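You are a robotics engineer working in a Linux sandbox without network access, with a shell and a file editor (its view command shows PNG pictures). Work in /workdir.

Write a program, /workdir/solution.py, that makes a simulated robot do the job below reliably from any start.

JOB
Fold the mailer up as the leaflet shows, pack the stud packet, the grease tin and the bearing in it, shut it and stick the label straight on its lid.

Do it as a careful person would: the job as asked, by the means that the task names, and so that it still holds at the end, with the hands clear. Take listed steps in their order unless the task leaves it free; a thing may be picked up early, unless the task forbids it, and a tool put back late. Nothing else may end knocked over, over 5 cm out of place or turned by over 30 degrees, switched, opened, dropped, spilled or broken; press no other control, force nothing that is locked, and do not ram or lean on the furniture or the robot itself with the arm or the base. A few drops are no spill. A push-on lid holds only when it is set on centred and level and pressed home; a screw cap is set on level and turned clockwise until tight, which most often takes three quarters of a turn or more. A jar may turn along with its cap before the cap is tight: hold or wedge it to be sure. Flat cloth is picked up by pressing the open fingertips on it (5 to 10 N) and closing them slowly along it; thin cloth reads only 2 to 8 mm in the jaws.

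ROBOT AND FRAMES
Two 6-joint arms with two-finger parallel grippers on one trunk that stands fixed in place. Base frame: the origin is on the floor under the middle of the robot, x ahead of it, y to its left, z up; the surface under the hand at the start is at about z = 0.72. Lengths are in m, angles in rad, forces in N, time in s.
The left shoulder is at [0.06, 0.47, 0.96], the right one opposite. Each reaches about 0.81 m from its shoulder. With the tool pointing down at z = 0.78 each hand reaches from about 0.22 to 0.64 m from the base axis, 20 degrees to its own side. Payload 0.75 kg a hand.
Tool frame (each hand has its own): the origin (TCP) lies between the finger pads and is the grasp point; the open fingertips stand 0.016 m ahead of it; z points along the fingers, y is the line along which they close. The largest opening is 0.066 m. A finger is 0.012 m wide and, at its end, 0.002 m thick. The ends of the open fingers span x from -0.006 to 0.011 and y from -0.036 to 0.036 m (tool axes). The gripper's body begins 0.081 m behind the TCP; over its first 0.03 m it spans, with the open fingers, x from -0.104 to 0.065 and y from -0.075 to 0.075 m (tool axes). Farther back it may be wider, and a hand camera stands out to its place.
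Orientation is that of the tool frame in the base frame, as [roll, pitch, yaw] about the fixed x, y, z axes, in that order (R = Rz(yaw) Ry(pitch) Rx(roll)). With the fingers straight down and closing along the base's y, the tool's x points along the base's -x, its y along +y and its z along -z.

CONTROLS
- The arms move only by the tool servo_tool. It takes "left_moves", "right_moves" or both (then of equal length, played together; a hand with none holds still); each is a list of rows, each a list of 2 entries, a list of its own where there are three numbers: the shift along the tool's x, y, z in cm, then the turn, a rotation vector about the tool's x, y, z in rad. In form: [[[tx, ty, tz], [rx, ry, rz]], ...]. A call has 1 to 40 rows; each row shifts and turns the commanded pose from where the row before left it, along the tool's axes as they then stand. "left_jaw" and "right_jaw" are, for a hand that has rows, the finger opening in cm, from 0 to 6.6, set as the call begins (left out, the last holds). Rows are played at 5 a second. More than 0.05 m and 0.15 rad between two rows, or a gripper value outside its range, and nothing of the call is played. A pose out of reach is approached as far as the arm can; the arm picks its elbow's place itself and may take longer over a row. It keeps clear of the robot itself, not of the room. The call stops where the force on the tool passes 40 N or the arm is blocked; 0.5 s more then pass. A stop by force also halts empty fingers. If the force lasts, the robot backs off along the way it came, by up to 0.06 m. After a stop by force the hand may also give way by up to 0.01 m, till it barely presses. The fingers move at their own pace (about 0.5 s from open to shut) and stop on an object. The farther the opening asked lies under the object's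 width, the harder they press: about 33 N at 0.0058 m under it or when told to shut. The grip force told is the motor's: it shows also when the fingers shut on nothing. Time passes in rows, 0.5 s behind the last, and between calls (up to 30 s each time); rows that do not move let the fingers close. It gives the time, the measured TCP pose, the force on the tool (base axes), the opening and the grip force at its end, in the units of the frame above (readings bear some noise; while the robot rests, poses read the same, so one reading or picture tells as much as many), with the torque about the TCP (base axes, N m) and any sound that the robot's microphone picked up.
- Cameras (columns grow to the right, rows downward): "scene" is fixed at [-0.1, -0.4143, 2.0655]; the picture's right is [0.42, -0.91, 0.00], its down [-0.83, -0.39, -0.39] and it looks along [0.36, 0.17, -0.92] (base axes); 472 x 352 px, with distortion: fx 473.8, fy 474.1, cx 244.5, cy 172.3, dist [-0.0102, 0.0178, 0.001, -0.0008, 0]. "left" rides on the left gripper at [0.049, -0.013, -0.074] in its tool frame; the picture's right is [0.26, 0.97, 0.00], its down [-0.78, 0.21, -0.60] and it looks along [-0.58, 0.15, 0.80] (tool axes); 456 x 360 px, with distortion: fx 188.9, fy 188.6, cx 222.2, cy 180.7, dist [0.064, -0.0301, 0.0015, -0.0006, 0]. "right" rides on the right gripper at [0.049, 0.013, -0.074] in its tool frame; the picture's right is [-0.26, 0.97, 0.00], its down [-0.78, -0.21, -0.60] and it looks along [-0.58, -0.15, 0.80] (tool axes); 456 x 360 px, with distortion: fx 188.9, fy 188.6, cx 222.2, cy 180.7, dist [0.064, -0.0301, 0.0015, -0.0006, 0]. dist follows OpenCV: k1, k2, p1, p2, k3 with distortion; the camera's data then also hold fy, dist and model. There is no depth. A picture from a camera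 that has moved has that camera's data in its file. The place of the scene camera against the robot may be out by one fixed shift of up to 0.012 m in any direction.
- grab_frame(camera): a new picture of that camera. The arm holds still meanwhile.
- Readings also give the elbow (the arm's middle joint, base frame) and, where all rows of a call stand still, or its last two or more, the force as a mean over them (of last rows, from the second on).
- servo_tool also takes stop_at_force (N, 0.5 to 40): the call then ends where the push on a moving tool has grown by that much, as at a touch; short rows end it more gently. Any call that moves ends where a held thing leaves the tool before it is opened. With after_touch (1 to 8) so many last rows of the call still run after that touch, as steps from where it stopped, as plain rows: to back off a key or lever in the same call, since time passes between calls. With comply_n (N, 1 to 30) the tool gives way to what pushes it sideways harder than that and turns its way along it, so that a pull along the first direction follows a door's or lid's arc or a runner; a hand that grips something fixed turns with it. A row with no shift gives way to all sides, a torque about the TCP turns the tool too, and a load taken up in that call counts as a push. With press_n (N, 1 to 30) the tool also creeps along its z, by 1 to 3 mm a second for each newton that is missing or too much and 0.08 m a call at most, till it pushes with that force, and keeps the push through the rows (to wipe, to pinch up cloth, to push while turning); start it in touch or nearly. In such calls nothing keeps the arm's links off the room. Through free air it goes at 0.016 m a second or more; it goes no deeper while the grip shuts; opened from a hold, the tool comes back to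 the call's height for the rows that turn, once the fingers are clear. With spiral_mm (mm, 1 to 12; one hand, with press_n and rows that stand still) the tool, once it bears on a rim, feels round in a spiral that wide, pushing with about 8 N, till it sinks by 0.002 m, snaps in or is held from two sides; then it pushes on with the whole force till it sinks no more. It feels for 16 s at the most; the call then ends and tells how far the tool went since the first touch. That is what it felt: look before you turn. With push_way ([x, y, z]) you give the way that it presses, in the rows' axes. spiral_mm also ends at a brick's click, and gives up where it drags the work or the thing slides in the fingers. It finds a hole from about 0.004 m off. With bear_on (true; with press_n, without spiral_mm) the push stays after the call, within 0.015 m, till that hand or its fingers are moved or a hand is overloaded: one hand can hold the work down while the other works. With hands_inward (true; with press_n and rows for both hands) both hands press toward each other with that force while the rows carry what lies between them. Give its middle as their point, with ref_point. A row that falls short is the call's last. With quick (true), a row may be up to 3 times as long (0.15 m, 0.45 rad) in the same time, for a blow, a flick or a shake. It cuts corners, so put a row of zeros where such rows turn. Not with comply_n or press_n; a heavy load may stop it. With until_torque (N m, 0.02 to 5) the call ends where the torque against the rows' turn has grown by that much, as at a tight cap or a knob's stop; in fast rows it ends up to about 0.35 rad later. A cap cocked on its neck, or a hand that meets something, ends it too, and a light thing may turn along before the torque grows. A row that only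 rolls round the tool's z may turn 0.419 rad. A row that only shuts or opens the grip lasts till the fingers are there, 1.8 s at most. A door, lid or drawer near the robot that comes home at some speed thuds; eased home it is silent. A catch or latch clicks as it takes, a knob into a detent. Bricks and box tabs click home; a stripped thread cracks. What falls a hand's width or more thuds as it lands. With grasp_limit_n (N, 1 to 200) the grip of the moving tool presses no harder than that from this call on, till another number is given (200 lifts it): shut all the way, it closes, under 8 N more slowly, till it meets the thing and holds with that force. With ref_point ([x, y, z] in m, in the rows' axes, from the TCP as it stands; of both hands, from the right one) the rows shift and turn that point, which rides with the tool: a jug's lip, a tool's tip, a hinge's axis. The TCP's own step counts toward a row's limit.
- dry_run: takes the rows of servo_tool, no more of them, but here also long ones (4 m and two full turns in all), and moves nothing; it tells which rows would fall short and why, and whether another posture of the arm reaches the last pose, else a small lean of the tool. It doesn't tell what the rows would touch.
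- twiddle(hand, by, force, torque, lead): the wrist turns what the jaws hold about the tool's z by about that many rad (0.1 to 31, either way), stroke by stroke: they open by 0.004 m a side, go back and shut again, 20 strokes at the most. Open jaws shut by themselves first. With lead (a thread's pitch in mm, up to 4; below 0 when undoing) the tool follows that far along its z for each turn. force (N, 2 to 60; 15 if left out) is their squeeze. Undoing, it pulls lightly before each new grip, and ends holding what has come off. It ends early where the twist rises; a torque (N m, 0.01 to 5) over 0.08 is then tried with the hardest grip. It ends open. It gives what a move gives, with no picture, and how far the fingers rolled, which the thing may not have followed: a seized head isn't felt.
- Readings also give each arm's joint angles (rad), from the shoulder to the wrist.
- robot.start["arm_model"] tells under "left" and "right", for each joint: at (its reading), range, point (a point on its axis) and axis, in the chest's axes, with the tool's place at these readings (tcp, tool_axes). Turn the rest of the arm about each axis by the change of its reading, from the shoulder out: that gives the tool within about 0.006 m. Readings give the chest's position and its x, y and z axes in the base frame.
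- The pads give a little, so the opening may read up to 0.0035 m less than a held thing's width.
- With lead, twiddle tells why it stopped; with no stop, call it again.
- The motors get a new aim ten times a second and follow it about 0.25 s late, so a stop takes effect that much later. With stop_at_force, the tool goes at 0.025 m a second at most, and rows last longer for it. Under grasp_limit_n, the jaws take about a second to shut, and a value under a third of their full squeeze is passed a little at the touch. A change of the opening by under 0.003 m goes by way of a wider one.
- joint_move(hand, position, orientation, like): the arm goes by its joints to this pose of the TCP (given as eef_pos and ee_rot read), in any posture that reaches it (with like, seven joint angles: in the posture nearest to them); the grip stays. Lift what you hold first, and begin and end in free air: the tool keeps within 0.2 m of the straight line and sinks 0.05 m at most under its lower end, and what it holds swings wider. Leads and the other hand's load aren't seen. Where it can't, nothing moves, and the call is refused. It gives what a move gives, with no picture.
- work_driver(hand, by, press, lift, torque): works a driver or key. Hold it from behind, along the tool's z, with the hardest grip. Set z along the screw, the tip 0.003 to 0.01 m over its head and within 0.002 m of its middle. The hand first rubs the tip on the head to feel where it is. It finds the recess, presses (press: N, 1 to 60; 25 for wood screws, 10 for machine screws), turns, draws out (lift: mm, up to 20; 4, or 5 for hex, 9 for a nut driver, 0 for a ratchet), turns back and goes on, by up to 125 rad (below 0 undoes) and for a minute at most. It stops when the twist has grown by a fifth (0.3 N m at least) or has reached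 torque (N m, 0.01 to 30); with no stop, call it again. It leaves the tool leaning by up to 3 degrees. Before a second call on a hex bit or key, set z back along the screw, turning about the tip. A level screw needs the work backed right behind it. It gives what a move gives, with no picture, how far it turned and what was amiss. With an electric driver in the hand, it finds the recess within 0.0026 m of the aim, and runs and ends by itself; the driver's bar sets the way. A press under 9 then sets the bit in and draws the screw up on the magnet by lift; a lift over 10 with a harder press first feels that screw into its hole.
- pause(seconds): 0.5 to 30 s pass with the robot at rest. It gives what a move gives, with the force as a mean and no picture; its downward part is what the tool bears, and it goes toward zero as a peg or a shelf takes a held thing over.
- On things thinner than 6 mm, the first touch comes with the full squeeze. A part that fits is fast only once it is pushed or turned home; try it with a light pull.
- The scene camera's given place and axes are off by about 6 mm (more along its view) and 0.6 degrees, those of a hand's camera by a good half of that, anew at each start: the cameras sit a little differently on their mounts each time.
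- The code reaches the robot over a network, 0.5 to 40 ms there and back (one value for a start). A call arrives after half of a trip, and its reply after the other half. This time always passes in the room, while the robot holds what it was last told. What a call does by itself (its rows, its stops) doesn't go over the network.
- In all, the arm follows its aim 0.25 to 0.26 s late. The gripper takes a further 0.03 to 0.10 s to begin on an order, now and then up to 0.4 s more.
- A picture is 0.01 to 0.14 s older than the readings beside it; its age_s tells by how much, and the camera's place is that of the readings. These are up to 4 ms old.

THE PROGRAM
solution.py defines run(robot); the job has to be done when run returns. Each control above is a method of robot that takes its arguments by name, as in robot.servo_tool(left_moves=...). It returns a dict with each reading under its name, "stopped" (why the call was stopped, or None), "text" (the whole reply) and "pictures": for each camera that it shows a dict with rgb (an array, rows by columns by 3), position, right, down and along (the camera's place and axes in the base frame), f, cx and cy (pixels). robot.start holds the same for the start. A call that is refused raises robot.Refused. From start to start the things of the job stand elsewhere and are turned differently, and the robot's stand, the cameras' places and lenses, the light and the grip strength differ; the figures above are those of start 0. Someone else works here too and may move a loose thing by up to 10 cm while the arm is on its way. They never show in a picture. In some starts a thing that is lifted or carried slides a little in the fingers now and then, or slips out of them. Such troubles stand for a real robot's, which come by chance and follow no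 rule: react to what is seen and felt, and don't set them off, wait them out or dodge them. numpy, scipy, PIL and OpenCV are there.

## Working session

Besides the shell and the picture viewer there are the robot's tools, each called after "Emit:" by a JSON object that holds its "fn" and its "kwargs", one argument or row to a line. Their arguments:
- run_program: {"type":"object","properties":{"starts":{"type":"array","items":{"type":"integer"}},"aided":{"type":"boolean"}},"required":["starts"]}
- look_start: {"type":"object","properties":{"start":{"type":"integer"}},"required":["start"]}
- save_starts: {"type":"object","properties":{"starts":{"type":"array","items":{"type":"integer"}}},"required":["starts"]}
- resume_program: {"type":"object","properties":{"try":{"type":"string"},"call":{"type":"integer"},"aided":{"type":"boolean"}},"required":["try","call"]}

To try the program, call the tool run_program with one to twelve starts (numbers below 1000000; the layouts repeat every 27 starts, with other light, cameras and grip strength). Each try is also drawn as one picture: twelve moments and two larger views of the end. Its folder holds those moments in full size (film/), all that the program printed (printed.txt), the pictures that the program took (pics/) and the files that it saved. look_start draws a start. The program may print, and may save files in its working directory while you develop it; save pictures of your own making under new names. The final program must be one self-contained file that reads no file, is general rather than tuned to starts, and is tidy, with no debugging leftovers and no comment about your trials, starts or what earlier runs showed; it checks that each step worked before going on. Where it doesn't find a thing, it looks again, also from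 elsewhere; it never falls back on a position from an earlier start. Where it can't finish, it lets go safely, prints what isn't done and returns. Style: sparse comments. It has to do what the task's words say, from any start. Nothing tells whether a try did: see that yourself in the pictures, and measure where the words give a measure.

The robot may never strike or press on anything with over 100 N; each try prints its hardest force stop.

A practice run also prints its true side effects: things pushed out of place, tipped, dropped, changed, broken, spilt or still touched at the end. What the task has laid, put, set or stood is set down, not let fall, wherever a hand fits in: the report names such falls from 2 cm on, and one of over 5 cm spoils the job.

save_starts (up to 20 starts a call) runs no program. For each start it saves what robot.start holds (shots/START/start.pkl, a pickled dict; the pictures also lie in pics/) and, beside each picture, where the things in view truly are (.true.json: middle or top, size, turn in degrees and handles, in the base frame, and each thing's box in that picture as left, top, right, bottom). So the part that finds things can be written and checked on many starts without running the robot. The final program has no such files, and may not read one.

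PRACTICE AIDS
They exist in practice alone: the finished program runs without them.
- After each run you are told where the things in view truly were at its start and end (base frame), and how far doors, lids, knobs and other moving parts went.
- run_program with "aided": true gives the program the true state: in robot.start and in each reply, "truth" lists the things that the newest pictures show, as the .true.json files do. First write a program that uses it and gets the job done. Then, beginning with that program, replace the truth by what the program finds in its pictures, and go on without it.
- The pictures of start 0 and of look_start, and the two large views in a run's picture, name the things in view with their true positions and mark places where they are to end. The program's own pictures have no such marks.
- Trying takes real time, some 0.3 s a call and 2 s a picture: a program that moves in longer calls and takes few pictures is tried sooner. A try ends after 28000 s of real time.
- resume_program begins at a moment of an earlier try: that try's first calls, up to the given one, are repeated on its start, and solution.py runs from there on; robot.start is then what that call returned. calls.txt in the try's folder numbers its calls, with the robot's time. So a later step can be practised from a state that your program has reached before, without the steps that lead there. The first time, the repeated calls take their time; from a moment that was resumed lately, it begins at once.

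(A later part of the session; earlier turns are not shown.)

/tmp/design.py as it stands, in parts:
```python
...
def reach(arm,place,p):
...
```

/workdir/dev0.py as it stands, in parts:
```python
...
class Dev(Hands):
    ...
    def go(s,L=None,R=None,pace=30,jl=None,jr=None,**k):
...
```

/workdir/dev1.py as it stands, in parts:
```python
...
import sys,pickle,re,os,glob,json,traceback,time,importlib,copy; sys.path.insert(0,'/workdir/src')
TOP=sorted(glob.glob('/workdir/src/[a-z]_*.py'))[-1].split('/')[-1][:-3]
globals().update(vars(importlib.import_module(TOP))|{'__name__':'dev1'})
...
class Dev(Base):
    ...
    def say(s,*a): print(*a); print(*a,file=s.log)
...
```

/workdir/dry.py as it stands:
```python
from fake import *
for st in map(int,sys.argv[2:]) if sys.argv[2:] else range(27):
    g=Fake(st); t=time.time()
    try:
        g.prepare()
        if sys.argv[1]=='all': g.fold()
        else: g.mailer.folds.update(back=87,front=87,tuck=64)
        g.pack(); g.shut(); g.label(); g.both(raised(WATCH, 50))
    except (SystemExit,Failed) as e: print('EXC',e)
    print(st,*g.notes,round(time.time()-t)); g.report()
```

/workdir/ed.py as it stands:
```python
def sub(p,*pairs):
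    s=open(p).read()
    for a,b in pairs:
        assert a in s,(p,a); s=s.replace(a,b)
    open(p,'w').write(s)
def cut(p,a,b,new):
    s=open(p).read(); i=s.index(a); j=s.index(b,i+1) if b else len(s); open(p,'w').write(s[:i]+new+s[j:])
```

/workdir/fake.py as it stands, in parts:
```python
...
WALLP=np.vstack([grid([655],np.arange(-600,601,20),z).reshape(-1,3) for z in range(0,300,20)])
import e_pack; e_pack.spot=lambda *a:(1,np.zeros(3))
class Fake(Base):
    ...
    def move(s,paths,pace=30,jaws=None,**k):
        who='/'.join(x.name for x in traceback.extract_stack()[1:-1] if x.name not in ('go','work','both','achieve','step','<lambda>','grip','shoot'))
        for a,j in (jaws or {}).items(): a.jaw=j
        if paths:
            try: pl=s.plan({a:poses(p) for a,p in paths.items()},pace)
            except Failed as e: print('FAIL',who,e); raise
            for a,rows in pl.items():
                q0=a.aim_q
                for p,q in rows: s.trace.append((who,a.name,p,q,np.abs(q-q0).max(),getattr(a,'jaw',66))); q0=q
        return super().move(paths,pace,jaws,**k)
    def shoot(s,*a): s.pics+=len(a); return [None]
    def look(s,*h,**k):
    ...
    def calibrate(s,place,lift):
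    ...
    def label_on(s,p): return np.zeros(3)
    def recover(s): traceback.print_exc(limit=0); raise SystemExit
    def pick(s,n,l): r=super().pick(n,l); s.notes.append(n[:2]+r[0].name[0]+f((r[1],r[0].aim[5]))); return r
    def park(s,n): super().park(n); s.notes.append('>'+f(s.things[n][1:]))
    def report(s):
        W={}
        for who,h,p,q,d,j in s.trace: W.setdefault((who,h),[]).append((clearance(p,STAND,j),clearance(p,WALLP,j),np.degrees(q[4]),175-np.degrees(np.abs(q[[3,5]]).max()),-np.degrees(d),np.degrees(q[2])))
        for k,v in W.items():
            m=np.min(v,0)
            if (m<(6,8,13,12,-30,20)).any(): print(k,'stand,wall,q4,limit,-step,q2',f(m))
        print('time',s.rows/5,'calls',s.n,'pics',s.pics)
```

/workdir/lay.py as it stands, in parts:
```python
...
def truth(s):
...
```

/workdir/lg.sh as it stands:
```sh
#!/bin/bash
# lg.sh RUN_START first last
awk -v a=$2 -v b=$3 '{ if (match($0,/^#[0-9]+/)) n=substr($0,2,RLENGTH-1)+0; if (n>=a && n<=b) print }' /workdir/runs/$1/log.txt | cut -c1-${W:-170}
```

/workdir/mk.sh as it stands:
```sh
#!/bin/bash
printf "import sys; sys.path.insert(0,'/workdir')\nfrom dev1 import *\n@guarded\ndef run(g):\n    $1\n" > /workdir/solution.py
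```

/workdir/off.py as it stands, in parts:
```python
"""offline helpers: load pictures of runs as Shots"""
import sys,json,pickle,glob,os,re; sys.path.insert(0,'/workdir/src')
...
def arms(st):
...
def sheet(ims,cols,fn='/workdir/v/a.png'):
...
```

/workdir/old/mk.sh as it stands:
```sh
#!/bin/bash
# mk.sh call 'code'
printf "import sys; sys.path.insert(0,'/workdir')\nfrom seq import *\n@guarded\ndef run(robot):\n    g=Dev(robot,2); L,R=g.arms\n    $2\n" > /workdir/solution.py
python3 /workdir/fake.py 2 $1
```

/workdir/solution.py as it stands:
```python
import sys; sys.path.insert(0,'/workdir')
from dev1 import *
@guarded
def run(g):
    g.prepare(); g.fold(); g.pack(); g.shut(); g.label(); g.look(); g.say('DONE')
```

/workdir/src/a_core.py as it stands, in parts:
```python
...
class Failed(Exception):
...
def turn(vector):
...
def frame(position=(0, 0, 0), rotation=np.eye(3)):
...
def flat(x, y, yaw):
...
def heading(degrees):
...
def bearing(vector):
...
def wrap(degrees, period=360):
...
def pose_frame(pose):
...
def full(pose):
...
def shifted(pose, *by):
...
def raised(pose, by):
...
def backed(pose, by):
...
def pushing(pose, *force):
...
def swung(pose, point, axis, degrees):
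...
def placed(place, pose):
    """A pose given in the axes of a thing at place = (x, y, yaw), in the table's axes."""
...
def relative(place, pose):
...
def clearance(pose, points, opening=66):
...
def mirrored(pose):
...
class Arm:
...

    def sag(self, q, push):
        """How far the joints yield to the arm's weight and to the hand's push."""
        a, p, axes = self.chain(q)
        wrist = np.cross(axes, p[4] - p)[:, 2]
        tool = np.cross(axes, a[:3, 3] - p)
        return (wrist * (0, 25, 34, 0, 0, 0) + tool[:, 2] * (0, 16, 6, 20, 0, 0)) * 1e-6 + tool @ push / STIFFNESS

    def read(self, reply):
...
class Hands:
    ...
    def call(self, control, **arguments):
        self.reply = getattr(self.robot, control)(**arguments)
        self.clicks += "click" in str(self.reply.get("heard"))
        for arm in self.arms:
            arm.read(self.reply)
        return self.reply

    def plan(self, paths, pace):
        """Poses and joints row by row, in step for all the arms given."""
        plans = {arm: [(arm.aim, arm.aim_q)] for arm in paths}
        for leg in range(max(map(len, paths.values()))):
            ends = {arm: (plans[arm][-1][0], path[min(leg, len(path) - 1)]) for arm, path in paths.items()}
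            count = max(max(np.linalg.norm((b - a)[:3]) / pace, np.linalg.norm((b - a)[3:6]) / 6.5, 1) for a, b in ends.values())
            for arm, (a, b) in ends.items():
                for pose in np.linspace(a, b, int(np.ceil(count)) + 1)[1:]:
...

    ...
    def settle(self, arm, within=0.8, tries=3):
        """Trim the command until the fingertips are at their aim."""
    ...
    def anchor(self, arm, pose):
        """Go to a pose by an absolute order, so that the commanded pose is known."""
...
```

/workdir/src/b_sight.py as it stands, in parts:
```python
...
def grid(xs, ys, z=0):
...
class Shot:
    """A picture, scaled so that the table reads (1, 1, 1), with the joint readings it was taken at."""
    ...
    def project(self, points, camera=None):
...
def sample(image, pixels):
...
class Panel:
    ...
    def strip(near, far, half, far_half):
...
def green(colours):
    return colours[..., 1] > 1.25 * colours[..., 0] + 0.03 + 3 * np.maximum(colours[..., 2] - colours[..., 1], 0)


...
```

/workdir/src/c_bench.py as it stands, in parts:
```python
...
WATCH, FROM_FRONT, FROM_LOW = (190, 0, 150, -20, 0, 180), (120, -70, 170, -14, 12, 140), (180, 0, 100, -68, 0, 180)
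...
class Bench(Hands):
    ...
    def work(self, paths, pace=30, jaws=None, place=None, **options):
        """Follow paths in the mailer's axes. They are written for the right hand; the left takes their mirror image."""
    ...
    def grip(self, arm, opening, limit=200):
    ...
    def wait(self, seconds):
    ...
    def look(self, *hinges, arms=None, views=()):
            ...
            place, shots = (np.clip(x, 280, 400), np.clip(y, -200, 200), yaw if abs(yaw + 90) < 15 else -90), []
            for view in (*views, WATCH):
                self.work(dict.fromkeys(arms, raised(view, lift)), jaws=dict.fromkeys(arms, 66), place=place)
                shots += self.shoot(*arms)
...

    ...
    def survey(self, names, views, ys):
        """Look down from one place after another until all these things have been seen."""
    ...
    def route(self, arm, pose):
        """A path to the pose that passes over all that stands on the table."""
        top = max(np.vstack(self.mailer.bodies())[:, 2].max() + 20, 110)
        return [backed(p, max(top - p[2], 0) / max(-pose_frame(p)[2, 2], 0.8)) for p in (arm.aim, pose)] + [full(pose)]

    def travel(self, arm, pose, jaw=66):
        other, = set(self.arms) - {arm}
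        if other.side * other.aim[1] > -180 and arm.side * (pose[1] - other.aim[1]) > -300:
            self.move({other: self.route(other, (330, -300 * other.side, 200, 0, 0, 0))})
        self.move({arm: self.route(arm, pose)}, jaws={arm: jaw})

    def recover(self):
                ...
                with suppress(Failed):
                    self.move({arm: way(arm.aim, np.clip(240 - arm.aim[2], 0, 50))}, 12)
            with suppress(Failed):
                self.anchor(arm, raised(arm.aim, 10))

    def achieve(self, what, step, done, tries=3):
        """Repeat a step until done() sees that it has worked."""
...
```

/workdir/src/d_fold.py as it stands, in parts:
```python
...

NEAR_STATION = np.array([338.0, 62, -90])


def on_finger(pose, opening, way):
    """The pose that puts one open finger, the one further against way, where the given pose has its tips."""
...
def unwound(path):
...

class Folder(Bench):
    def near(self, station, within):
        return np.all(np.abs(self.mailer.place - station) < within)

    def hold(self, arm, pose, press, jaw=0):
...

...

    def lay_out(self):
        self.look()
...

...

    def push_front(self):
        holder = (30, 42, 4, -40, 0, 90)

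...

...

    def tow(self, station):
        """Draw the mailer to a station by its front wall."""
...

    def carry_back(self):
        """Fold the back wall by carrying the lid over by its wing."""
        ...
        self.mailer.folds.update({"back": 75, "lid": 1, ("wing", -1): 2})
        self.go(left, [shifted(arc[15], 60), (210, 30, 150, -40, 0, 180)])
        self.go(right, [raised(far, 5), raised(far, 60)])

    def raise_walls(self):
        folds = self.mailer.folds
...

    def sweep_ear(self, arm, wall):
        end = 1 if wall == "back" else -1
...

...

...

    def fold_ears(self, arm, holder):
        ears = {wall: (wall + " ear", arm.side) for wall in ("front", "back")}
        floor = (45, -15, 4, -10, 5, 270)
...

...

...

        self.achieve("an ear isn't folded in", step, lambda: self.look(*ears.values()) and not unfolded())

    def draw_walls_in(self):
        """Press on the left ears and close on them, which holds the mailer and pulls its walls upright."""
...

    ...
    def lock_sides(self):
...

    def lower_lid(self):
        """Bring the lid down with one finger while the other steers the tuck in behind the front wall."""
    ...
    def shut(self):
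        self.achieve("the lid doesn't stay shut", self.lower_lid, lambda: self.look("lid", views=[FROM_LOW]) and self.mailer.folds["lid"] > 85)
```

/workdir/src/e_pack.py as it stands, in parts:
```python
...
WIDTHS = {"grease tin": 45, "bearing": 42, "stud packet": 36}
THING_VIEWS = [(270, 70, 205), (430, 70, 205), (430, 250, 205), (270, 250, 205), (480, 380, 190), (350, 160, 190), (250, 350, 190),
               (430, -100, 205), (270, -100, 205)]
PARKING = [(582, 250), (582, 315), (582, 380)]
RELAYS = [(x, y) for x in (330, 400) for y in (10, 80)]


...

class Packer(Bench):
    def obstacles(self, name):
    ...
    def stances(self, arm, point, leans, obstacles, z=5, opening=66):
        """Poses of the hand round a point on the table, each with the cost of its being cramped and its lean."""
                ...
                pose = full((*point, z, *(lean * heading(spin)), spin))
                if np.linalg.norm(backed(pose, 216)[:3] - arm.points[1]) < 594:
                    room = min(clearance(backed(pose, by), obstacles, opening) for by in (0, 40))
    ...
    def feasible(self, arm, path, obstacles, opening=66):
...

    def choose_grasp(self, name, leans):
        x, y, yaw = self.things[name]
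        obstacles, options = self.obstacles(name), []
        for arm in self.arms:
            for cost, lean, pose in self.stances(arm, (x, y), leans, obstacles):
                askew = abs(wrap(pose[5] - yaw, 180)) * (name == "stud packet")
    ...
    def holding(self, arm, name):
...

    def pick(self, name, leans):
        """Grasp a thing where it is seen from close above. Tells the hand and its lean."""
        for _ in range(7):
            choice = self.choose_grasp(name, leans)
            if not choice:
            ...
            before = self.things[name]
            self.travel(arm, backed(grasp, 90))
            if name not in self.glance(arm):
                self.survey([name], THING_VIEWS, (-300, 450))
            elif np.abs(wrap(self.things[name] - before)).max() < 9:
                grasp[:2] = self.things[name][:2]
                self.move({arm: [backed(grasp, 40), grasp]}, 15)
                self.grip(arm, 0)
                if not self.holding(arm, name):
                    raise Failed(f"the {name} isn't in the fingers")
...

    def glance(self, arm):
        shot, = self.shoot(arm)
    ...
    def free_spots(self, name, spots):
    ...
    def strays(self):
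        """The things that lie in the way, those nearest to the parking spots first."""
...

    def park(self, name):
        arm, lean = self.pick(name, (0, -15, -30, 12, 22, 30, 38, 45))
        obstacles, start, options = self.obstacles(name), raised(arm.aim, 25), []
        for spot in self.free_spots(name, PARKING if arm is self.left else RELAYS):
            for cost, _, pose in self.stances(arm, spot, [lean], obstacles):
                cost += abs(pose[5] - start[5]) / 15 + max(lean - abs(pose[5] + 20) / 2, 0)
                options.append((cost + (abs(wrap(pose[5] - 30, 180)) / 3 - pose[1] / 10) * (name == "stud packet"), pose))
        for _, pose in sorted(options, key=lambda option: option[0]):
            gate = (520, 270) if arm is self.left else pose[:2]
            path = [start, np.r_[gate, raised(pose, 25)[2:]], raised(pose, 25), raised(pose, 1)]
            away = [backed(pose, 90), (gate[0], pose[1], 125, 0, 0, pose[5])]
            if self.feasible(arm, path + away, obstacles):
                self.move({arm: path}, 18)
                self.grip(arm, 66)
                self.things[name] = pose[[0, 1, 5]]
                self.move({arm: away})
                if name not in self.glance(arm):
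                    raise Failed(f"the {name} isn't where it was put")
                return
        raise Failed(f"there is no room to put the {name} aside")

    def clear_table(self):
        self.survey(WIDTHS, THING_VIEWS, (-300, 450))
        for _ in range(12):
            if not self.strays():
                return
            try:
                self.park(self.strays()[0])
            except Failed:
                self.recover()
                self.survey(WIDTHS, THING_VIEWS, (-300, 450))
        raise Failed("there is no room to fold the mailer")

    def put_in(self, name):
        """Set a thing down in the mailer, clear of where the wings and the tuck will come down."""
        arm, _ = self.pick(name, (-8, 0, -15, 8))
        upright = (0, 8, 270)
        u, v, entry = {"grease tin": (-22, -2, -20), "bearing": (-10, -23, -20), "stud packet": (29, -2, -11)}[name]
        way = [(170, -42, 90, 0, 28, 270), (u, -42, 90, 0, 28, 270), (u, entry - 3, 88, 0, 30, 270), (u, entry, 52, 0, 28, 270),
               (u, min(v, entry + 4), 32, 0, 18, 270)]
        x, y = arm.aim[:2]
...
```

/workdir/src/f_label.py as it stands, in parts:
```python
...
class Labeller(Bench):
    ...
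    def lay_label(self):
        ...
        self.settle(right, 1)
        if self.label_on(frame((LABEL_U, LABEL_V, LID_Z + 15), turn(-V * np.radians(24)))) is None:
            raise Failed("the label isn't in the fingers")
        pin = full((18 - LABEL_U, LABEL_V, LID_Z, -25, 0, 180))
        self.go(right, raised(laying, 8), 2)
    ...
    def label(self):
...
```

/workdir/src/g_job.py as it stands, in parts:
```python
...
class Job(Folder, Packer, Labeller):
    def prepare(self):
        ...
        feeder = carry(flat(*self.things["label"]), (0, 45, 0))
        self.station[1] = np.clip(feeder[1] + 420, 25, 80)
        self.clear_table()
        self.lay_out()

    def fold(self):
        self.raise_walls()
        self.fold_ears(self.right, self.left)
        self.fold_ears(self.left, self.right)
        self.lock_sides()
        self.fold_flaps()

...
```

```bash
cd /workdir
cat > /tmp/e.py <<'E'
import sys; sys.path.insert(0,'/workdir')
from ed import *
A,B,C,D,E,F,G=[f'/workdir/src/{n}.py' for n in 'a_core b_sight c_bench d_fold e_pack f_label g_job'.split()]
sub(A,('''    def sag(self, q, push):''','''    def overreach(self, pose):
        return np.linalg.norm(backed(pose, 216)[:3] - self.points[1]) - 594

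    def drawn_in(self, pose):
        """The pose, brought toward the shoulder if it lies near the end of the arm's reach."""
        return shifted(pose, *(heading(bearing(self.points[1] - pose[:3])) * max(self.overreach(pose) + 10, 0)))

    def sag(self, q, push):'''),
('''        self.reply = getattr(self.robot, control)(**arguments)
''','''        try:
            self.reply = getattr(self.robot, control)(**arguments)
        except self.robot.Refused as reason:
            raise Failed(reason) from None
'''),
('''    def plan(self, paths, pace):''','''    def other(self, arm):
        return self.left if arm is self.right else self.right

    def plan(self, paths, pace):'''))
sub(B,('''    return colours[..., 1] > 1.25 * colours[..., 0] + 0.03 + 3 * np.maximum(colours[..., 2] - colours[..., 1], 0)
''','''    over_red, under_blue = np.moveaxis(np.diff(colours), -1, 0)
    return (over_red > np.minimum(0.03 + colours[..., 0] / 4, 0.12)) & (over_red > under_blue)
'''))
sub(C,('''        return [backed(p, max(top - p[2], 0) / max(-pose_frame(p)[2, 2], 0.8)) for p in (arm.aim, pose)] + [full(pose)]
''','''        return [arm.drawn_in(backed(p, max(top - p[2], 0) / max(-pose_frame(p)[2, 2], 0.8))) for p in (arm.aim, pose)] + [full(pose)]

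    def retire(self, arm):
        self.move({arm: self.route(arm, (330, -300 * arm.side, 200, 0, 0, 0))})
'''),
('''        other, = set(self.arms) - {arm}
''','''        other = self.other(arm)
'''),
('''            self.move({other: self.route(other, (330, -300 * other.side, 200, 0, 0, 0))})
''','''            self.retire(other)
'''),
('''way(arm.aim, np.clip(240 - arm.aim[2], 0, 50))}, 12)''','''arm.drawn_in(way(pushing(arm.aim, 0, 0, 0), np.clip(240 - arm.aim[2], 0, 50)))}, 12)'''),
('''self.anchor(arm, raised(arm.aim, 10))''','''self.anchor(arm, arm.drawn_in(raised(arm.aim, 10)))'''))

sub(D,('''NEAR_STATION = np.array([338.0, 62, -90])
''','''NEAR_STATION, LID_STATION = np.array([(338.0, 62, -90), (388, 55, -90)])
SIDE_WALL = (84, -15, 28, 0, 13, 270)
'''),
('''class Folder(Bench):
    def near(self, station, within):
        return np.all(np.abs(self.mailer.place - station) < within)
''','''def on_side(angle, push=2, inward=0):
    """Fingertips (u, z, push_u, push_z) that carry the far edge of a side which stands at this angle."""
    cos, sin = heading(angle)
    return 88.2 + 124 * cos, 124 * sin - 9.5, -push * sin - inward * cos, push * cos - inward * sin


class Folder(Bench):
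    def at_station(self, within):
        return np.all(np.abs(wrap(self.mailer.place - self.station, (9999, 9999, 360) * np.ones(3))) < within)
'''))
sub(D,('np.abs(wrap(self.mailer.place - self.station, (9999, 9999, 360) * np.ones(3)))','np.abs(self.mailer.place - self.station)'))
cut(D,'    def lay_out(self):','    def push_front(self):','''    def tow(self):
        """Draw the mailer to its station by its front wall."""
        cos, sin = heading(self.mailer.folds["front"])
        grasp = (26, -51.5 - 44 * cos, 1.5 + 44 * sin, -8, 0, 180)
        way = [shifted(grasp, 120, -20, 80, -10, 15), shifted(grasp, 0, -12, 45, 0, 18), shifted(grasp, 0, 0, 20, 0, 8), grasp]
        self.go(self.left, way, 15, 30)
        self.grip(self.left, 0)
        self.mailer.place = self.station.copy()
        self.go(self.left, raised(grasp, 1), 12)
        self.grip(self.left, 30)
        self.go(self.left, way[::-1])

    def bring_to(self, station):
        self.station = station
        step = self.tow if self.mailer.folds["front"] > 50 else self.slide
        self.achieve("the mailer can't be put in place", step, lambda: self.look() and self.at_station((8, 12, 3.5)), 9)

    def attempt(self, what, step, done, tries=4):
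        """Achieve a step for which the mailer has to lie at its station."""
        def in_place():
            if not self.at_station((16, 24, 7)):
                self.bring_to(self.station)
            step()

        self.achieve(what, in_place, done, tries)

    def pinch_up(self, arm, edge, outward, spin, tilt, length, squeeze, press):
        """Bend a flat flap up: one finger stands behind its hinge, the other catches its edge, and the hand rolls."""
        out, gap = np.r_[heading(outward), 0], 0.43 * (66 - length)
        pivot = np.r_[edge, 3] + out * (gap - 66)
        level = raised(swung(np.r_[pivot + 33 * out, 0, 0, spin], pivot, out, tilt), 5 * abs(heading(tilt)[1]))

        def rolled(roll, rise, force=0):
            rise += max(0, -3 - 66 * heading(roll)[1])
            return pushing(raised(swung(level, pivot + out * gap / 2, np.cross(out, Z), roll), rise), 0, 0, -force)

        def heights():
            pose = relative(self.mailer.place, arm.pose())
            return np.array([on_finger(pose, 66, way * out * (arm.side, 1, 1))[2] for way in (-1, 1)])

        self.go(arm, [rolled(0, 60), rolled(0, 7)], jaw=66)
        self.settle(arm, 1.2)
        self.go(arm, [rolled(2, 0), rolled(2, 0, 10)], 3)
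        inner = heights()[0]
        self.go(arm, rolled(-7, 0, 10), 3)
        step = heights()[1] - inner
        roll = np.degrees((step + 0.3) / 66)
        for _ in range(3):
            self.go(arm, rolled(roll, 0, press), 3)
            slack = np.diff(heights())[0] - step
            if slack > 0:
                break
            roll += np.degrees((0.4 - slack) / 66)
        self.grip(arm, 50, squeeze)
        if arm.opening > max(length - 1, 54):
            self.go(arm, [rolled(roll, -1, press) for roll in np.linspace(0, 35, 8)], 3)
            roll = 35
        self.go(arm, rolled(roll, 0, 3), jaw=66, grasp_limit_n=200)
        self.go(arm, [rolled(roll, 30), rolled(0, 60)], 15)

    def start_flap(self, arm, flap, *pinch):
        def step():
            self.pinch_up(arm, *pinch)
            self.mailer.folds[flap] = 10

        self.attempt("a flap doesn't lift off the table", step, lambda: self.look(flap) and self.mailer.folds[flap] > 7, 8)

''')
cut(D,'    def tow(self, station):','    def carry_back','')
sub(D,('[shifted(arc[15], 60), (210, 30, 150, -40, 0, 180)]','[shifted(arc[15], 28, 0, 8), shifted(arc[15], 50, 0, 55), (210, 30, 170, -40, 0, 180)]'))
cut(D,'    def raise_walls(self):','    def sweep_ear','''    def raise_wall(self, wall, angle, fold, flap, *pinch):
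        folds = self.mailer.folds

        def step():
            if max(folds[flap], folds[wall]) < 7:
                self.start_flap(self.left, flap, *pinch)
            fold()

        self.attempt(f"the {wall} wall isn't up", step, lambda: self.look(wall) and folds[wall] > angle)

    def raise_walls(self):
        station = self.station
        self.raise_wall("front", 72, self.push_front, "front", (30, -111.5), -90, 180, -10, 59, 11, 20)
        self.bring_to(NEAR_STATION)
        self.raise_wall("back", 62, self.carry_back, ("wing", -1), (128, 168), 0, 90, 20, 51, 8, 15)
        self.bring_to(station)

''')
sub(D,('''    def fold_ears(self, arm, holder):
''','''    def fold_ears(self, arm):
        holder = self.other(arm)
'''),('''self.achieve("an ear isn't''','''self.attempt("an ear isn't'''))
cut(D,'    def draw_walls_in(self):','    def lower_lid','''    def hold_ears(self, arm):
        """Press on a side's ears and close on them, which also pulls the walls upright. Tells the way off."""
        lean = (-55, 0, 180)
        self.go(arm, [(160, 0, 105, *lean), (70, 3, 75, *lean)], jaw=66)
        self.go(arm, [(70, 3, 60, *lean), (70, 3, 60, *lean, 0, 0, -14)], 5)
        for jaw, z in ((52, 56), (38, 52), (26, 48)):
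            self.go(arm, (70, 0, z, *lean, 0, 0, -18), jaw=jaw)
        self.mailer.folds.update(front=87, back=86)
        return [(70, 0, 54, *lean), (80, -10, 85, *lean), (170, -20, 100, -40, 0, 180)]

    def hold_side(self, arm):
        """Grip a finished side wall. Tells the way off."""
        way = [SIDE_WALL, (85, -25, 110, 0, 13, 270), (170, -25, 140, 0, 5, 270)]
        self.go(arm, way[::-1], 20, 30)
        self.grip(arm, 0)
        self.go(arm, pushing(SIDE_WALL, -2, 0, -20))
        return way

    def scoop_side(self, arm):
        """Get the fingers under a side's lifted edge and swing the whole side up."""
        def fingers(u, z, push_u=0, push_z=0):
            return u, -5, z, -25, 0, 180, push_u, 0, push_z

        self.go(arm, [fingers(226, 70), fingers(224, 10)], jaw=50)
        self.settle(arm, 1.5)
        self.go(arm, [fingers(221, 3), fingers(*on_side(6, 0, 4))], 3)
        self.go(arm, [fingers(*on_side(angle, 2, inward)) for angle, inward in ((12, 4), (20, 4), (35, 4), (50, 3), (65, 1), (78, 0))], 8)
        self.go(arm, [fingers(*on_side(60, 1)), fingers(*on_side(40, 0)), fingers(225, 60)], 15)
        self.mailer.folds["outer", arm.side] = 35

    def roll_side(self, arm):
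        """Roll a raised side over the ears with one finger and pinch it until its tab clicks home."""
        def finger(u, z, push_u=0, push_z=0, lean=8):
            return on_finger((u, -15, z, -lean, np.interp(u, (120, 200), (13, 0)), 270, push_u, 0, push_z), 66, U)

        def rocked(lean, force=0):
            return pushing(shifted(SIDE_WALL, np.clip(lean / 5, -2, 1), 0, 0, lean), 0, 0, -force)

        self.go(arm, [finger(225, 130), finger(215, 50)], jaw=66)
        if self.mailer.folds["top", arm.side] < 25:
            self.go(arm, [finger(*on_side(angle)) for angle in (30, 50, 65, 80)] + [finger(84, 112, -3), finger(66, 108, -3, -1)], 8)
        else:
            self.go(arm, [finger(145, 35), finger(104, 52, -4), finger(94, 68, -4)], 8)
        self.mailer.folds.update({("outer", arm.side): 90, ("top", arm.side): 87, ("inner", arm.side): 93})
        self.go(arm, [finger(84, 80, -3, -1), finger(77, 76, -9, -8), finger(72, 68, -5, -14, 4)], 5)
        for stage in ((70, 58, 3, -12), (70, 45, 8, -5), (72, 28, 7, -2)):
            self.go(arm, finger(*stage, 0), 5)
        self.go(arm, shifted(SIDE_WALL, 4), 8, 32)
        clicks = self.clicks
        for _ in range(4):
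            self.go(arm, shifted(SIDE_WALL, -2), 8, 0)
            self.go(arm, rocked(-10))
            self.go(arm, rocked(5, 5))
            if self.clicks > clicks:
                self.go(arm, rocked(11, 8))
                break
            self.go(arm, shifted(SIDE_WALL, -2), jaw=26)
        self.go(arm, SIDE_WALL, jaw=30)
        self.go(arm, [(85, -25, 110, 0, 13, 270), (170, -25, 140, 0, 5, 270)])

    def lock_side(self, arm, hold):
        outer, top, inner = [(name, arm.side) for name in ("outer", "top", "inner")]
        folds, holder = self.mailer.folds, self.other(arm)

        def step():
            if folds[inner] + 2 * folds[outer] < 7:
                self.start_flap(arm, inner, (215, -22), 0, 270, 0, 59, 9, 15)
            way_off = hold(holder)
            if folds[outer] < 20:
                self.look(arms=[arm])
                self.scoop_side(arm)
            self.look(outer, arms=[arm])
            if folds[outer] > 20:
                self.roll_side(arm)
            self.go(holder, way_off[0], jaw=30)
            self.go(holder, way_off[1:])

        def locked():
            self.look(outer)
            if folds[outer] < 78 and folds[top] > 25:
                folds.update({outer: 50, top: 45, inner: 40})
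                self.look(outer, top, inner, views=[FROM_FRONT])
            return folds[outer] > 78

        self.attempt(f"the {arm.name} side wall hasn't locked", step, locked)

    def crease_tuck(self):
        left, right = self.arms
        wall, grasp = (30, -53, 38, -35, 0, 180), full((40, 63.3, 198.4, -85, 0, 0))
        arc = unwound([swung(grasp, (0, 61.3, 162.4), U, a) for a in np.linspace(0, 125, 13)])
        self.go(left, [shifted(wall, 130, 0, 70), shifted(wall, 35, 0, 40), wall], 15, 30)
        self.grip(left, 0)
        self.go(left, pushing(wall, 0, 0, -12))
        self.go(right, [(190, 30, 180, -62, 0, 130), shifted(grasp, 140), shifted(grasp, 100)], jaw=40)
        self.go(right, grasp, 15)
        self.grip(right, 0)
        self.go(right, arc[1:])
        self.go(right, arc[11:6:-1])
        self.grip(right, 24)
        self.go(right, [shifted(arc[7], 130), (175, 40, 160, -62, 0, 180)], 15)
        self.go(left, wall, jaw=24)
        self.go(left, [shifted(wall, 35, 0, 40), shifted(wall, 130, 0, 70)])
        self.mailer.folds["tuck"] = 64

    def sweep_wing(self, arm):
        """Sweep a wing round with the front finger and pinch it against the lid."""
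        def jaws(u, v, push_u=0, push_v=0):
            return np.r_[u, v + 33, 110, -62, 0, 180, push_u, push_v, 0]

        holder, floor = self.other(arm), (25, -8, 4, 0, 16, 270)
        way = [(170, -42, 110, 0, 25, 270), (25, -42, 90, 0, 25, 270), (25, -14, 45, 0, 20, 270), raised(floor, 9)]
        self.work({holder: way, arm: [raised(jaws(175, 60), 20), jaws(160, 92), jaws(108, 92)]}, 20, {holder: 0, arm: 66})
        self.go(holder, [floor, pushing(floor, 0, 0, -11), pushing(floor, 0, 0, -22)], 4)
        self.go(arm, [jaws(108, 62), jaws(107, 42, -1, -4), jaws(103, 27, -3, -4), jaws(94, 20, -5, -3), jaws(79, 20, -6), jaws(60, 28, -5, 2),
                      jaws(46, 33, -3, 2)], 8)
        self.go(arm, jaws(42, 23), jaw=0)
        self.wait(1)
        self.go(arm, jaws(50, 3), 8, 66)
        self.go(arm, raised(jaws(180, 3), 10), 15)
        self.go(holder, way[::-1], 20)
        self.mailer.folds["wing", arm.side] = 92

    def fold_flaps(self):
        def folded(flap, angle):
            return self.look(flap, views=(FROM_LOW, FROM_FRONT)) and self.mailer.folds[flap] > angle

        self.bring_to(LID_STATION)
        self.attempt("the tuck flap isn't creased", self.crease_tuck, lambda: folded("tuck", 35))
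        for arm in self.arms[::-1]:
            self.attempt("a wing isn't folded in", lambda: self.sweep_wing(arm), lambda: folded(("wing", arm.side), 82))

''')
sub(D,('''self.achieve("the lid doesn't''','''self.attempt("the lid doesn't'''))
sub(E,('class Packer(Bench):','class Packer(Folder):'),
('np.linalg.norm(backed(pose, 216)[:3] - arm.points[1]) < 594','arm.overreach(pose) < 0'),
('''(430, -100, 205), (270, -100, 205)]''','''(430, -100, 205), (270, -100, 205), (235, 160, 190), (235, 10, 190), (480, 160, 170), (350, 300, 170)]'''),
('''RELAYS = [(x, y) for x in (330, 400) for y in (10, 80)]
''','''RELAYS = {"left": [(x, y) for x in (470, 400) for y in (270, 200)], "right": [(x, y) for x in (330, 400) for y in (10, 80)]}
# Where each thing is set down in the mailer, in the left hand's axes, and the v at which it passes the rim.
BERTHS = {"grease tin": (-22, -2, -20), "bearing": (-10, -23, -20), "stud packet": (29, -2, -11)}
UPRIGHT = (0, 8, 270)
'''),
('''            self.travel(arm, backed(grasp, 90))
            if name not in self.glance(arm):
                self.survey([name], THING_VIEWS, (-300, 450))
            elif np.abs(wrap(self.things[name] - before)).max() < 9:
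                grasp[:2] = self.things[name][:2]
                self.move({arm: [backed(grasp, 40), grasp]}, 15)
''','''            self.travel(arm, backed(grasp, 90))
            if name not in self.glance(arm):
                self.find_things(name)
                continue
            grasp[:2] = self.things[name][:2]
            if np.abs(wrap(self.things[name] - before)).max() < 9 and self.feasible(arm, [backed(grasp, 40), grasp], STAND):
                self.move({arm: [backed(grasp, 40), grasp]}, 15)
'''),
('''    def glance(self, arm):''','''    def bear(self, arm, name, path):
        """Carry a thing along a path. On trouble go back the same way, down to where it was taken up if it is still held."""
        path = [arm.aim] + path
        try:
            self.move({arm: path[1:]}, 17)
            if not self.holding(arm, name):
                raise Failed(f"the {name} has slipped out")
        except Failed:
            reached = np.argmin([np.linalg.norm((pose - arm.aim)[:3]) for pose in path])
            self.move({arm: path[not self.holding(arm, name):max(reached, 2)][::-1]}, 17)
            raise

    def find_things(self, *names):
        self.survey(names, THING_VIEWS, (-300, 450))

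    def glance(self, arm):'''))
cut(E,'    def park(self, name):','','''    def park(self, name):
        arm, lean = self.pick(name, (0, -15, -30, 12, 22, 30, 38, 45))
        obstacles, start, options = self.obstacles(name), raised(arm.aim, 25), []
        for spot in self.free_spots(name, PARKING + RELAYS[arm.name]):
            for cost, _, pose in self.stances(arm, spot, [lean], obstacles):
                cost += abs(pose[5] - start[5]) / 15 + max(lean - abs(pose[5] + 20) / 2, 0) + 200 * (spot not in PARKING)
                options.append((cost + (abs(wrap(pose[5] - 30, 180)) / 3 - pose[1] / 10) * (name == "stud packet"), pose))
        for _, pose in sorted(options, key=lambda option: option[0]):
            gate = np.minimum(pose[:2], (520, 270))
            path = [start, np.r_[gate, raised(pose, 25)[2:]], raised(pose, 25), raised(pose, 1)]
            away = [backed(pose, 90), (gate[0], pose[1], 125, 0, 0, pose[5])]
            if self.feasible(arm, path + away, obstacles):
                self.bear(arm, name, path)
                self.grip(arm, 66)
                self.things[name] = pose[[0, 1, 5]]
                self.move({arm: away})
                if name not in self.glance(arm):
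                    self.find_things(name)
                return
        raise Failed(f"there is no room to put the {name} aside")

    def clear_table(self):
        self.find_things(*WIDTHS)
        for _ in range(12):
            if not self.strays():
                return
            try:
                self.park(self.strays()[0])
            except Failed:
                self.recover()
                self.find_things(*WIDTHS)
        raise Failed("there is no room to fold the mailer")

    def berth(self, name):
        """Where a thing lies in the mailer, in the left hand's axes, or None if it lies outside."""
        u, v = relative(self.mailer.place, self.things[name][:2])[:2]
        return (-u, v) if abs(u) < 80 and abs(v) < 50 else None

    def put_in(self, name):
        """Set a thing down in the mailer, clear of the others and of where the wings and the tuck will come down."""
        def way_in(u, v):
            return [(170, -42, 90, 0, 28, 270), (u, -42, 90, 0, 28, 270), (u, entry - 3, 88, 0, 30, 270), (u, entry, 52, 0, 28, 270),
                    (u, min(v, entry + 4), 32, 0, 18, 270), (u, v, 10, *UPRIGHT)]

        left, (u, v, entry) = self.left, BERTHS[name]
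        self.retire(self.right)
        if self.berth(name):
            self.go(left, way_in(*np.clip(self.berth(name), (-36, -24), (36, 6))), 16, WIDTHS[name] + 14)
            self.grip(left, 0)
            self.go(left, [(u, v, 14, *UPRIGHT), (u, v, 10, *UPRIGHT)], 8)
        else:
            self.pick(name, (-8, 0, -15, 8), [left])
            lifted = raised(left.aim, 25)
            clear = np.r_[max(lifted[0] - 30, 340), min(lifted[1], self.mailer.place[1] + 230), lifted[2:]]
            way = [(225, 60, 30, 0, 0, 250), (190, -30, 30, *UPRIGHT)] + way_in(u, v)
            self.bear(left, name, [lifted, clear] + [placed(self.mailer.place, mirrored(pose)) for pose in way])
            self.wait(0.5)
        if name == "bearing":
            self.go(left, (-22, -19, 12, *UPRIGHT))
            u, v = -22, -19
        self.grip(left, WIDTHS[name] + 6)
        if name == "grease tin":
            self.go(left, [(u, v, 28, *UPRIGHT), (u, -32, 28, *UPRIGHT)], 10)
            self.go(left, [(u, -32, 10, *UPRIGHT), (u, 7, 10, 0, 14, 270), (u, -10, 12, *UPRIGHT)], 8, 24)
        self.go(left, [(u, min(v, -5), 24, *UPRIGHT)] + way_in(u, v)[-2:0:-1], 15)

    def packed(self, name):
        left = self.left
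        self.go(left, [(np.clip(-relative(self.mailer.place, left.aim)[0], 0, 200), -50, 110, 0, 25, 270), (0, -50, 110, 0, 25, 270)], jaw=66)
        shot, = self.shoot(left)
        self.go(left, (170, -50, 140, 0, 20, 270))
        self.look()
        score, place = spot(shot, name, (-66, 66), (-36, 36), flat(*self.mailer.place) @ frame(19 * Z))
        if score < 0.65:
            return False
        self.things[name] = placed(self.mailer.place, (*place[:2], 0, 0, 0, place[2]))[[0, 1, 5]]
        u, v = self.berth(name)
        return {"grease tin": u < -12 and v > 18, "bearing": u < -11}.get(name, True)

    def pack(self):
        for name in WIDTHS:
            self.attempt(f"the {name} isn't packed", lambda: self.put_in(name), lambda: self.packed(name), 6)
''')
sub(E,('def choose_grasp(self, name, leans):','def choose_grasp(self, name, leans, arms):'),('''        for arm in self.arms:
            for cost, lean, pose in self.stances(arm, (x, y)''','''        for arm in arms:
            for cost, lean, pose in self.stances(arm, (x, y)'''),('def pick(self, name, leans):','def pick(self, name, leans, arms):'),('self.choose_grasp(name, leans)','self.choose_grasp(name, leans, arms)'),('22, 30, 38, 45))','22, 30, 38, 45), self.arms)'))
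sub(F,('''        if self.label_on(frame((LABEL_U, LABEL_V, LID_Z + 15), turn(-V * np.radians(24)))) is None:
            raise Failed("the label isn't in the fingers")
''','''        error = self.label_on(frame((LABEL_U, LABEL_V, LID_Z + 15), turn(-V * np.radians(24))))
        if error is None:
            raise Failed("the label isn't in the fingers")
        laying = swung(shifted(laying, 2 - error[0], -error[1]), (LABEL_U, LABEL_V, 0), Z, -error[2])
        self.go(right, raised(laying, 20), 4)
'''))
sub(G,('''        self.station[1] = np.clip(feeder[1] + 420, 25, 80)
        self.clear_table()
        self.lay_out()
''','''        self.clear_table()
        self.look()
        self.bring_to(np.array([386, np.clip(feeder[1] + 420, 25, 80), -90]))
        self.calibrate(self.station, 0)
'''),('''        self.fold_ears(self.right, self.left)
        self.fold_ears(self.left, self.right)
        self.lock_sides()
''','''        self.fold_ears(self.right)
        self.fold_ears(self.left)
        self.lock_side(self.right, self.hold_ears)
        self.lock_side(self.left, self.hold_side)
'''))
sub('/workdir/fake.py',('def pick(s,n,l): r=super().pick(n,l)','def packed(s,n): super().packed(n); return True\n    def pick(s,n,l,a): r=super().pick(n,l,a)'),
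("clearance(p,WALLP,j),","clearance(p,WALLP,j),clearance(p,NEIGH,j),"),("(6,8,13,12,-30,20)","(6,8,5,13,12,-30,20)"),("stand,wall,","stand,wall,neigh,"),
("import e_pack;","NEIGH=np.vstack([grid(range(230,491,10),range(350,500,10),z).reshape(-1,3) for z in (15,30,45)])\nimport e_pack;"),("{5:58,","{5:59.5,"))
E
python3 /tmp/e.py && python3 dry.py all 0 7
```

```text
Traceback (most recent call last):
  File "/workdir/dry.py", line 1, in <module>
    from fake import *
  File "/workdir/fake.py", line 3, in <module>
    from dev1 import *
  File "/workdir/dev1.py", line 4, in <module>
    globals().update(vars(importlib.import_module(TOP))|{'__name__':'dev1'})
                          ~~~~~~~~~~~~~~~~~~~~~~~^^^^^
  File "/workdir/src/g_job.py", line 4, in <module>
    class Job(Folder, Packer, Labeller):
TypeError: Cannot create a consistent method resolution order (MRO) for bases Folder, Packer, Labeller
```

```bash
cd /workdir && sed -i 's/class Job(Folder, Packer, Labeller)/class Job(Packer, Labeller)/' src/g_job.py && python3 dry.py all 0 7 2>&1 | sed 's/stand,wall,neigh,q4,limit,-step,q2//; s/attempt\/in_place\///g'
```

```text
FAIL fold/fold_flaps/attempt/folded/look/look the left hand can't reach [ 369.  231.  104.   11.  -38. -130.]
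EXC the left hand can't reach [ 369.  231.  104.   11.  -38. -130.]
0 grl(38 -20) >(250 57) bel(0 61) >(380 -140) stl(0 -118) >(315 -137) 10
('fold/raise_walls/raise_wall/carry_back', 'left')  (51 44 2 45 26 -10 87)
time 571.0 calls 234 pics 48
FAIL fold/fold_flaps/attempt/folded/look/look the left hand can't reach [ 369.  231.  104.   11.  -38. -130.]
EXC the left hand can't reach [ 369.  231.  104.   11.  -38. -130.]
7 bel(0 -141) >(380 -140) stl(0 -50) >(315 -137) grl(0 -135) >(250 -133) 8
('fold/raise_walls/raise_wall/carry_back', 'left')  (51 44 2 45 26 -10 87)
('fold/fold_ears/attempt/in_place', 'left')  (72 126 3 31 23 -6 99)
('fold/fold_ears/sweep_ear', 'left')  (72 83 -11 44 53 -6 101)
('fold/lock_side/scoop_side', 'left')  (129 196 2 30 52 -10 113)
('fold/lock_side/roll_side', 'left')  (58 146 -2 21 5 -8 99)
time 571.1 calls 233 pics 48
```

```bash
cd /workdir && cat lay.py; python3 - <<'E'
import sys; sys.path.insert(0,'/workdir')
import lay
print([k for k in lay.truth(20) if not k.startswith('mailer')])
from off import *
ims=[]
for st in range(27):
    s=Shot(start(st)['pictures']['scene'])
    P=grid(np.arange(660,170,-2.5),np.arange(560,240,-2.5),15)
    im=np.clip(sample(s.rgb,s.project(P))[:,:,::-1]*(125,150,160),0,255).astype(np.uint8).copy()
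    for y in (350,400): cv2.line(im,(int((560-y)/2.5),0),(int((560-y)/2.5),999),(0,0,255),1)
    cv2.putText(im,str(st),(90,14),0,.5,(255,0,0),1); ims.append(im)
sheet(ims,9)
E
```

```text
import json,glob,numpy as np
def truth(s):
    T={}
    for f in glob.glob(f'/workdir/shots/{s}/pics/*.true.json'):
        d=json.load(open(f)); d=d if isinstance(d,list) else d['things']
        for t in d:
            if t['name']=='leaflet' and t['centre'][1]>0: continue
            T[t['name']]=t
    return T
def xy(t): return np.array([t['centre'][0]*1000,t['centre'][1]*1000,t['yaw']])
if __name__=='__main__':
    for s in range(27):
        T=truth(s); print(s,*[n[:2]+('(%d %d %d)'%tuple(xy(T[n])) if n in T else '?') for n in ('mailer','label','leaflet','stud packet')],*[n[:2]+('(%d %d)'%tuple(xy(T[n])[:2]) if n in T else '?') for n in ('grease tin','bearing')], 'fe(%d %d %d)'%tuple(xy(T['label feeder'])) if 'label' not in T and 'label feeder' in T else '')
['stud packet', 'grease tin', 'bearing', 'label']
```

View /workdir/v/a.png

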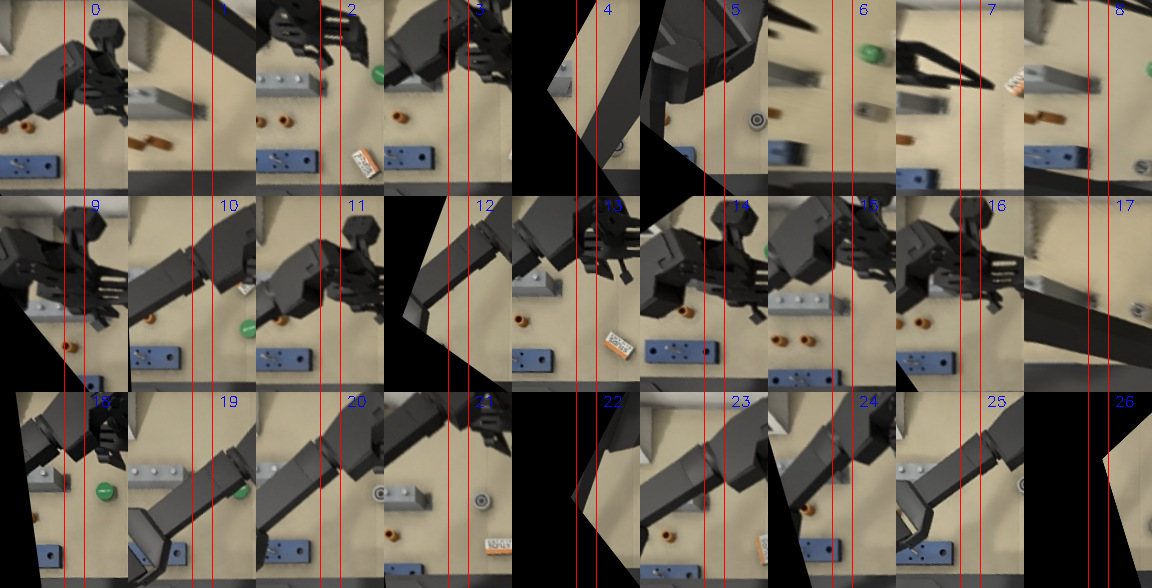

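```bash
cd /workdir && python3 - <<'E'
from ed import *
sub('src/c_bench.py',('''            for view in (*views, WATCH):
                self.work(dict.fromkeys(arms, raised(view, lift)), jaws''','''            for view in (*views, WATCH):
                self.work(dict.fromkeys(arms, [raised(WATCH, lift), raised(view, lift)]), jaws'''))
sub('fake.py',("'stand,wall,neigh,q4,limit,-step,q2',",""),("'grip','shoot')","'grip','shoot','attempt','in_place','fold')"),("(6,8,5,13,12,-30,20)","(4,8,0,13,12,-30,20)"))
E
python3 dry.py all 0 7 2>&1
```

```text
0 grl(38 -20) >(250 57) bel(0 61) >(380 -140) stl(0 -118) >(315 -137) grl(-15 -123) bel(-15 -120) stl(-8 -147) 11
time 845.0 calls 341 pics 76
7 bel(0 -141) >(380 -140) stl(0 -50) >(315 -137) grl(0 -135) >(250 -133) grl(-15 -123) bel(-15 -120) stl(-8 -147) 12
('fold_ears/sweep_ear', 'left') (72 83 -11 44 53 -6 101)
('lock_side/roll_side', 'left') (58 146 -2 21 5 -8 99)
time 843.5 calls 340 pics 76
```

```bash
cd /workdir && cat > build.sh <<'E'
#!/bin/bash
cd /workdir && python3 - <<'P'
import glob,re
parts=[re.sub(r'^from \w_\w+ import \*\n','',open(f).read()).strip('\n') for f in sorted(glob.glob('src/[a-z]_*.py'))]
open('solution.py','w').write('\n\n\n'.join(parts)+'\n')
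P
wc -l solution.py
E
cat > full.sh <<'E'
#!/bin/bash
/workdir/mk.sh "g.prepare(); g.fold(); g.pack(); g.shut(); g.label(); g.look(); g.say('DONE')"
E
chmod +x build.sh full.sh; ./full.sh
```

```text
(no output)
```

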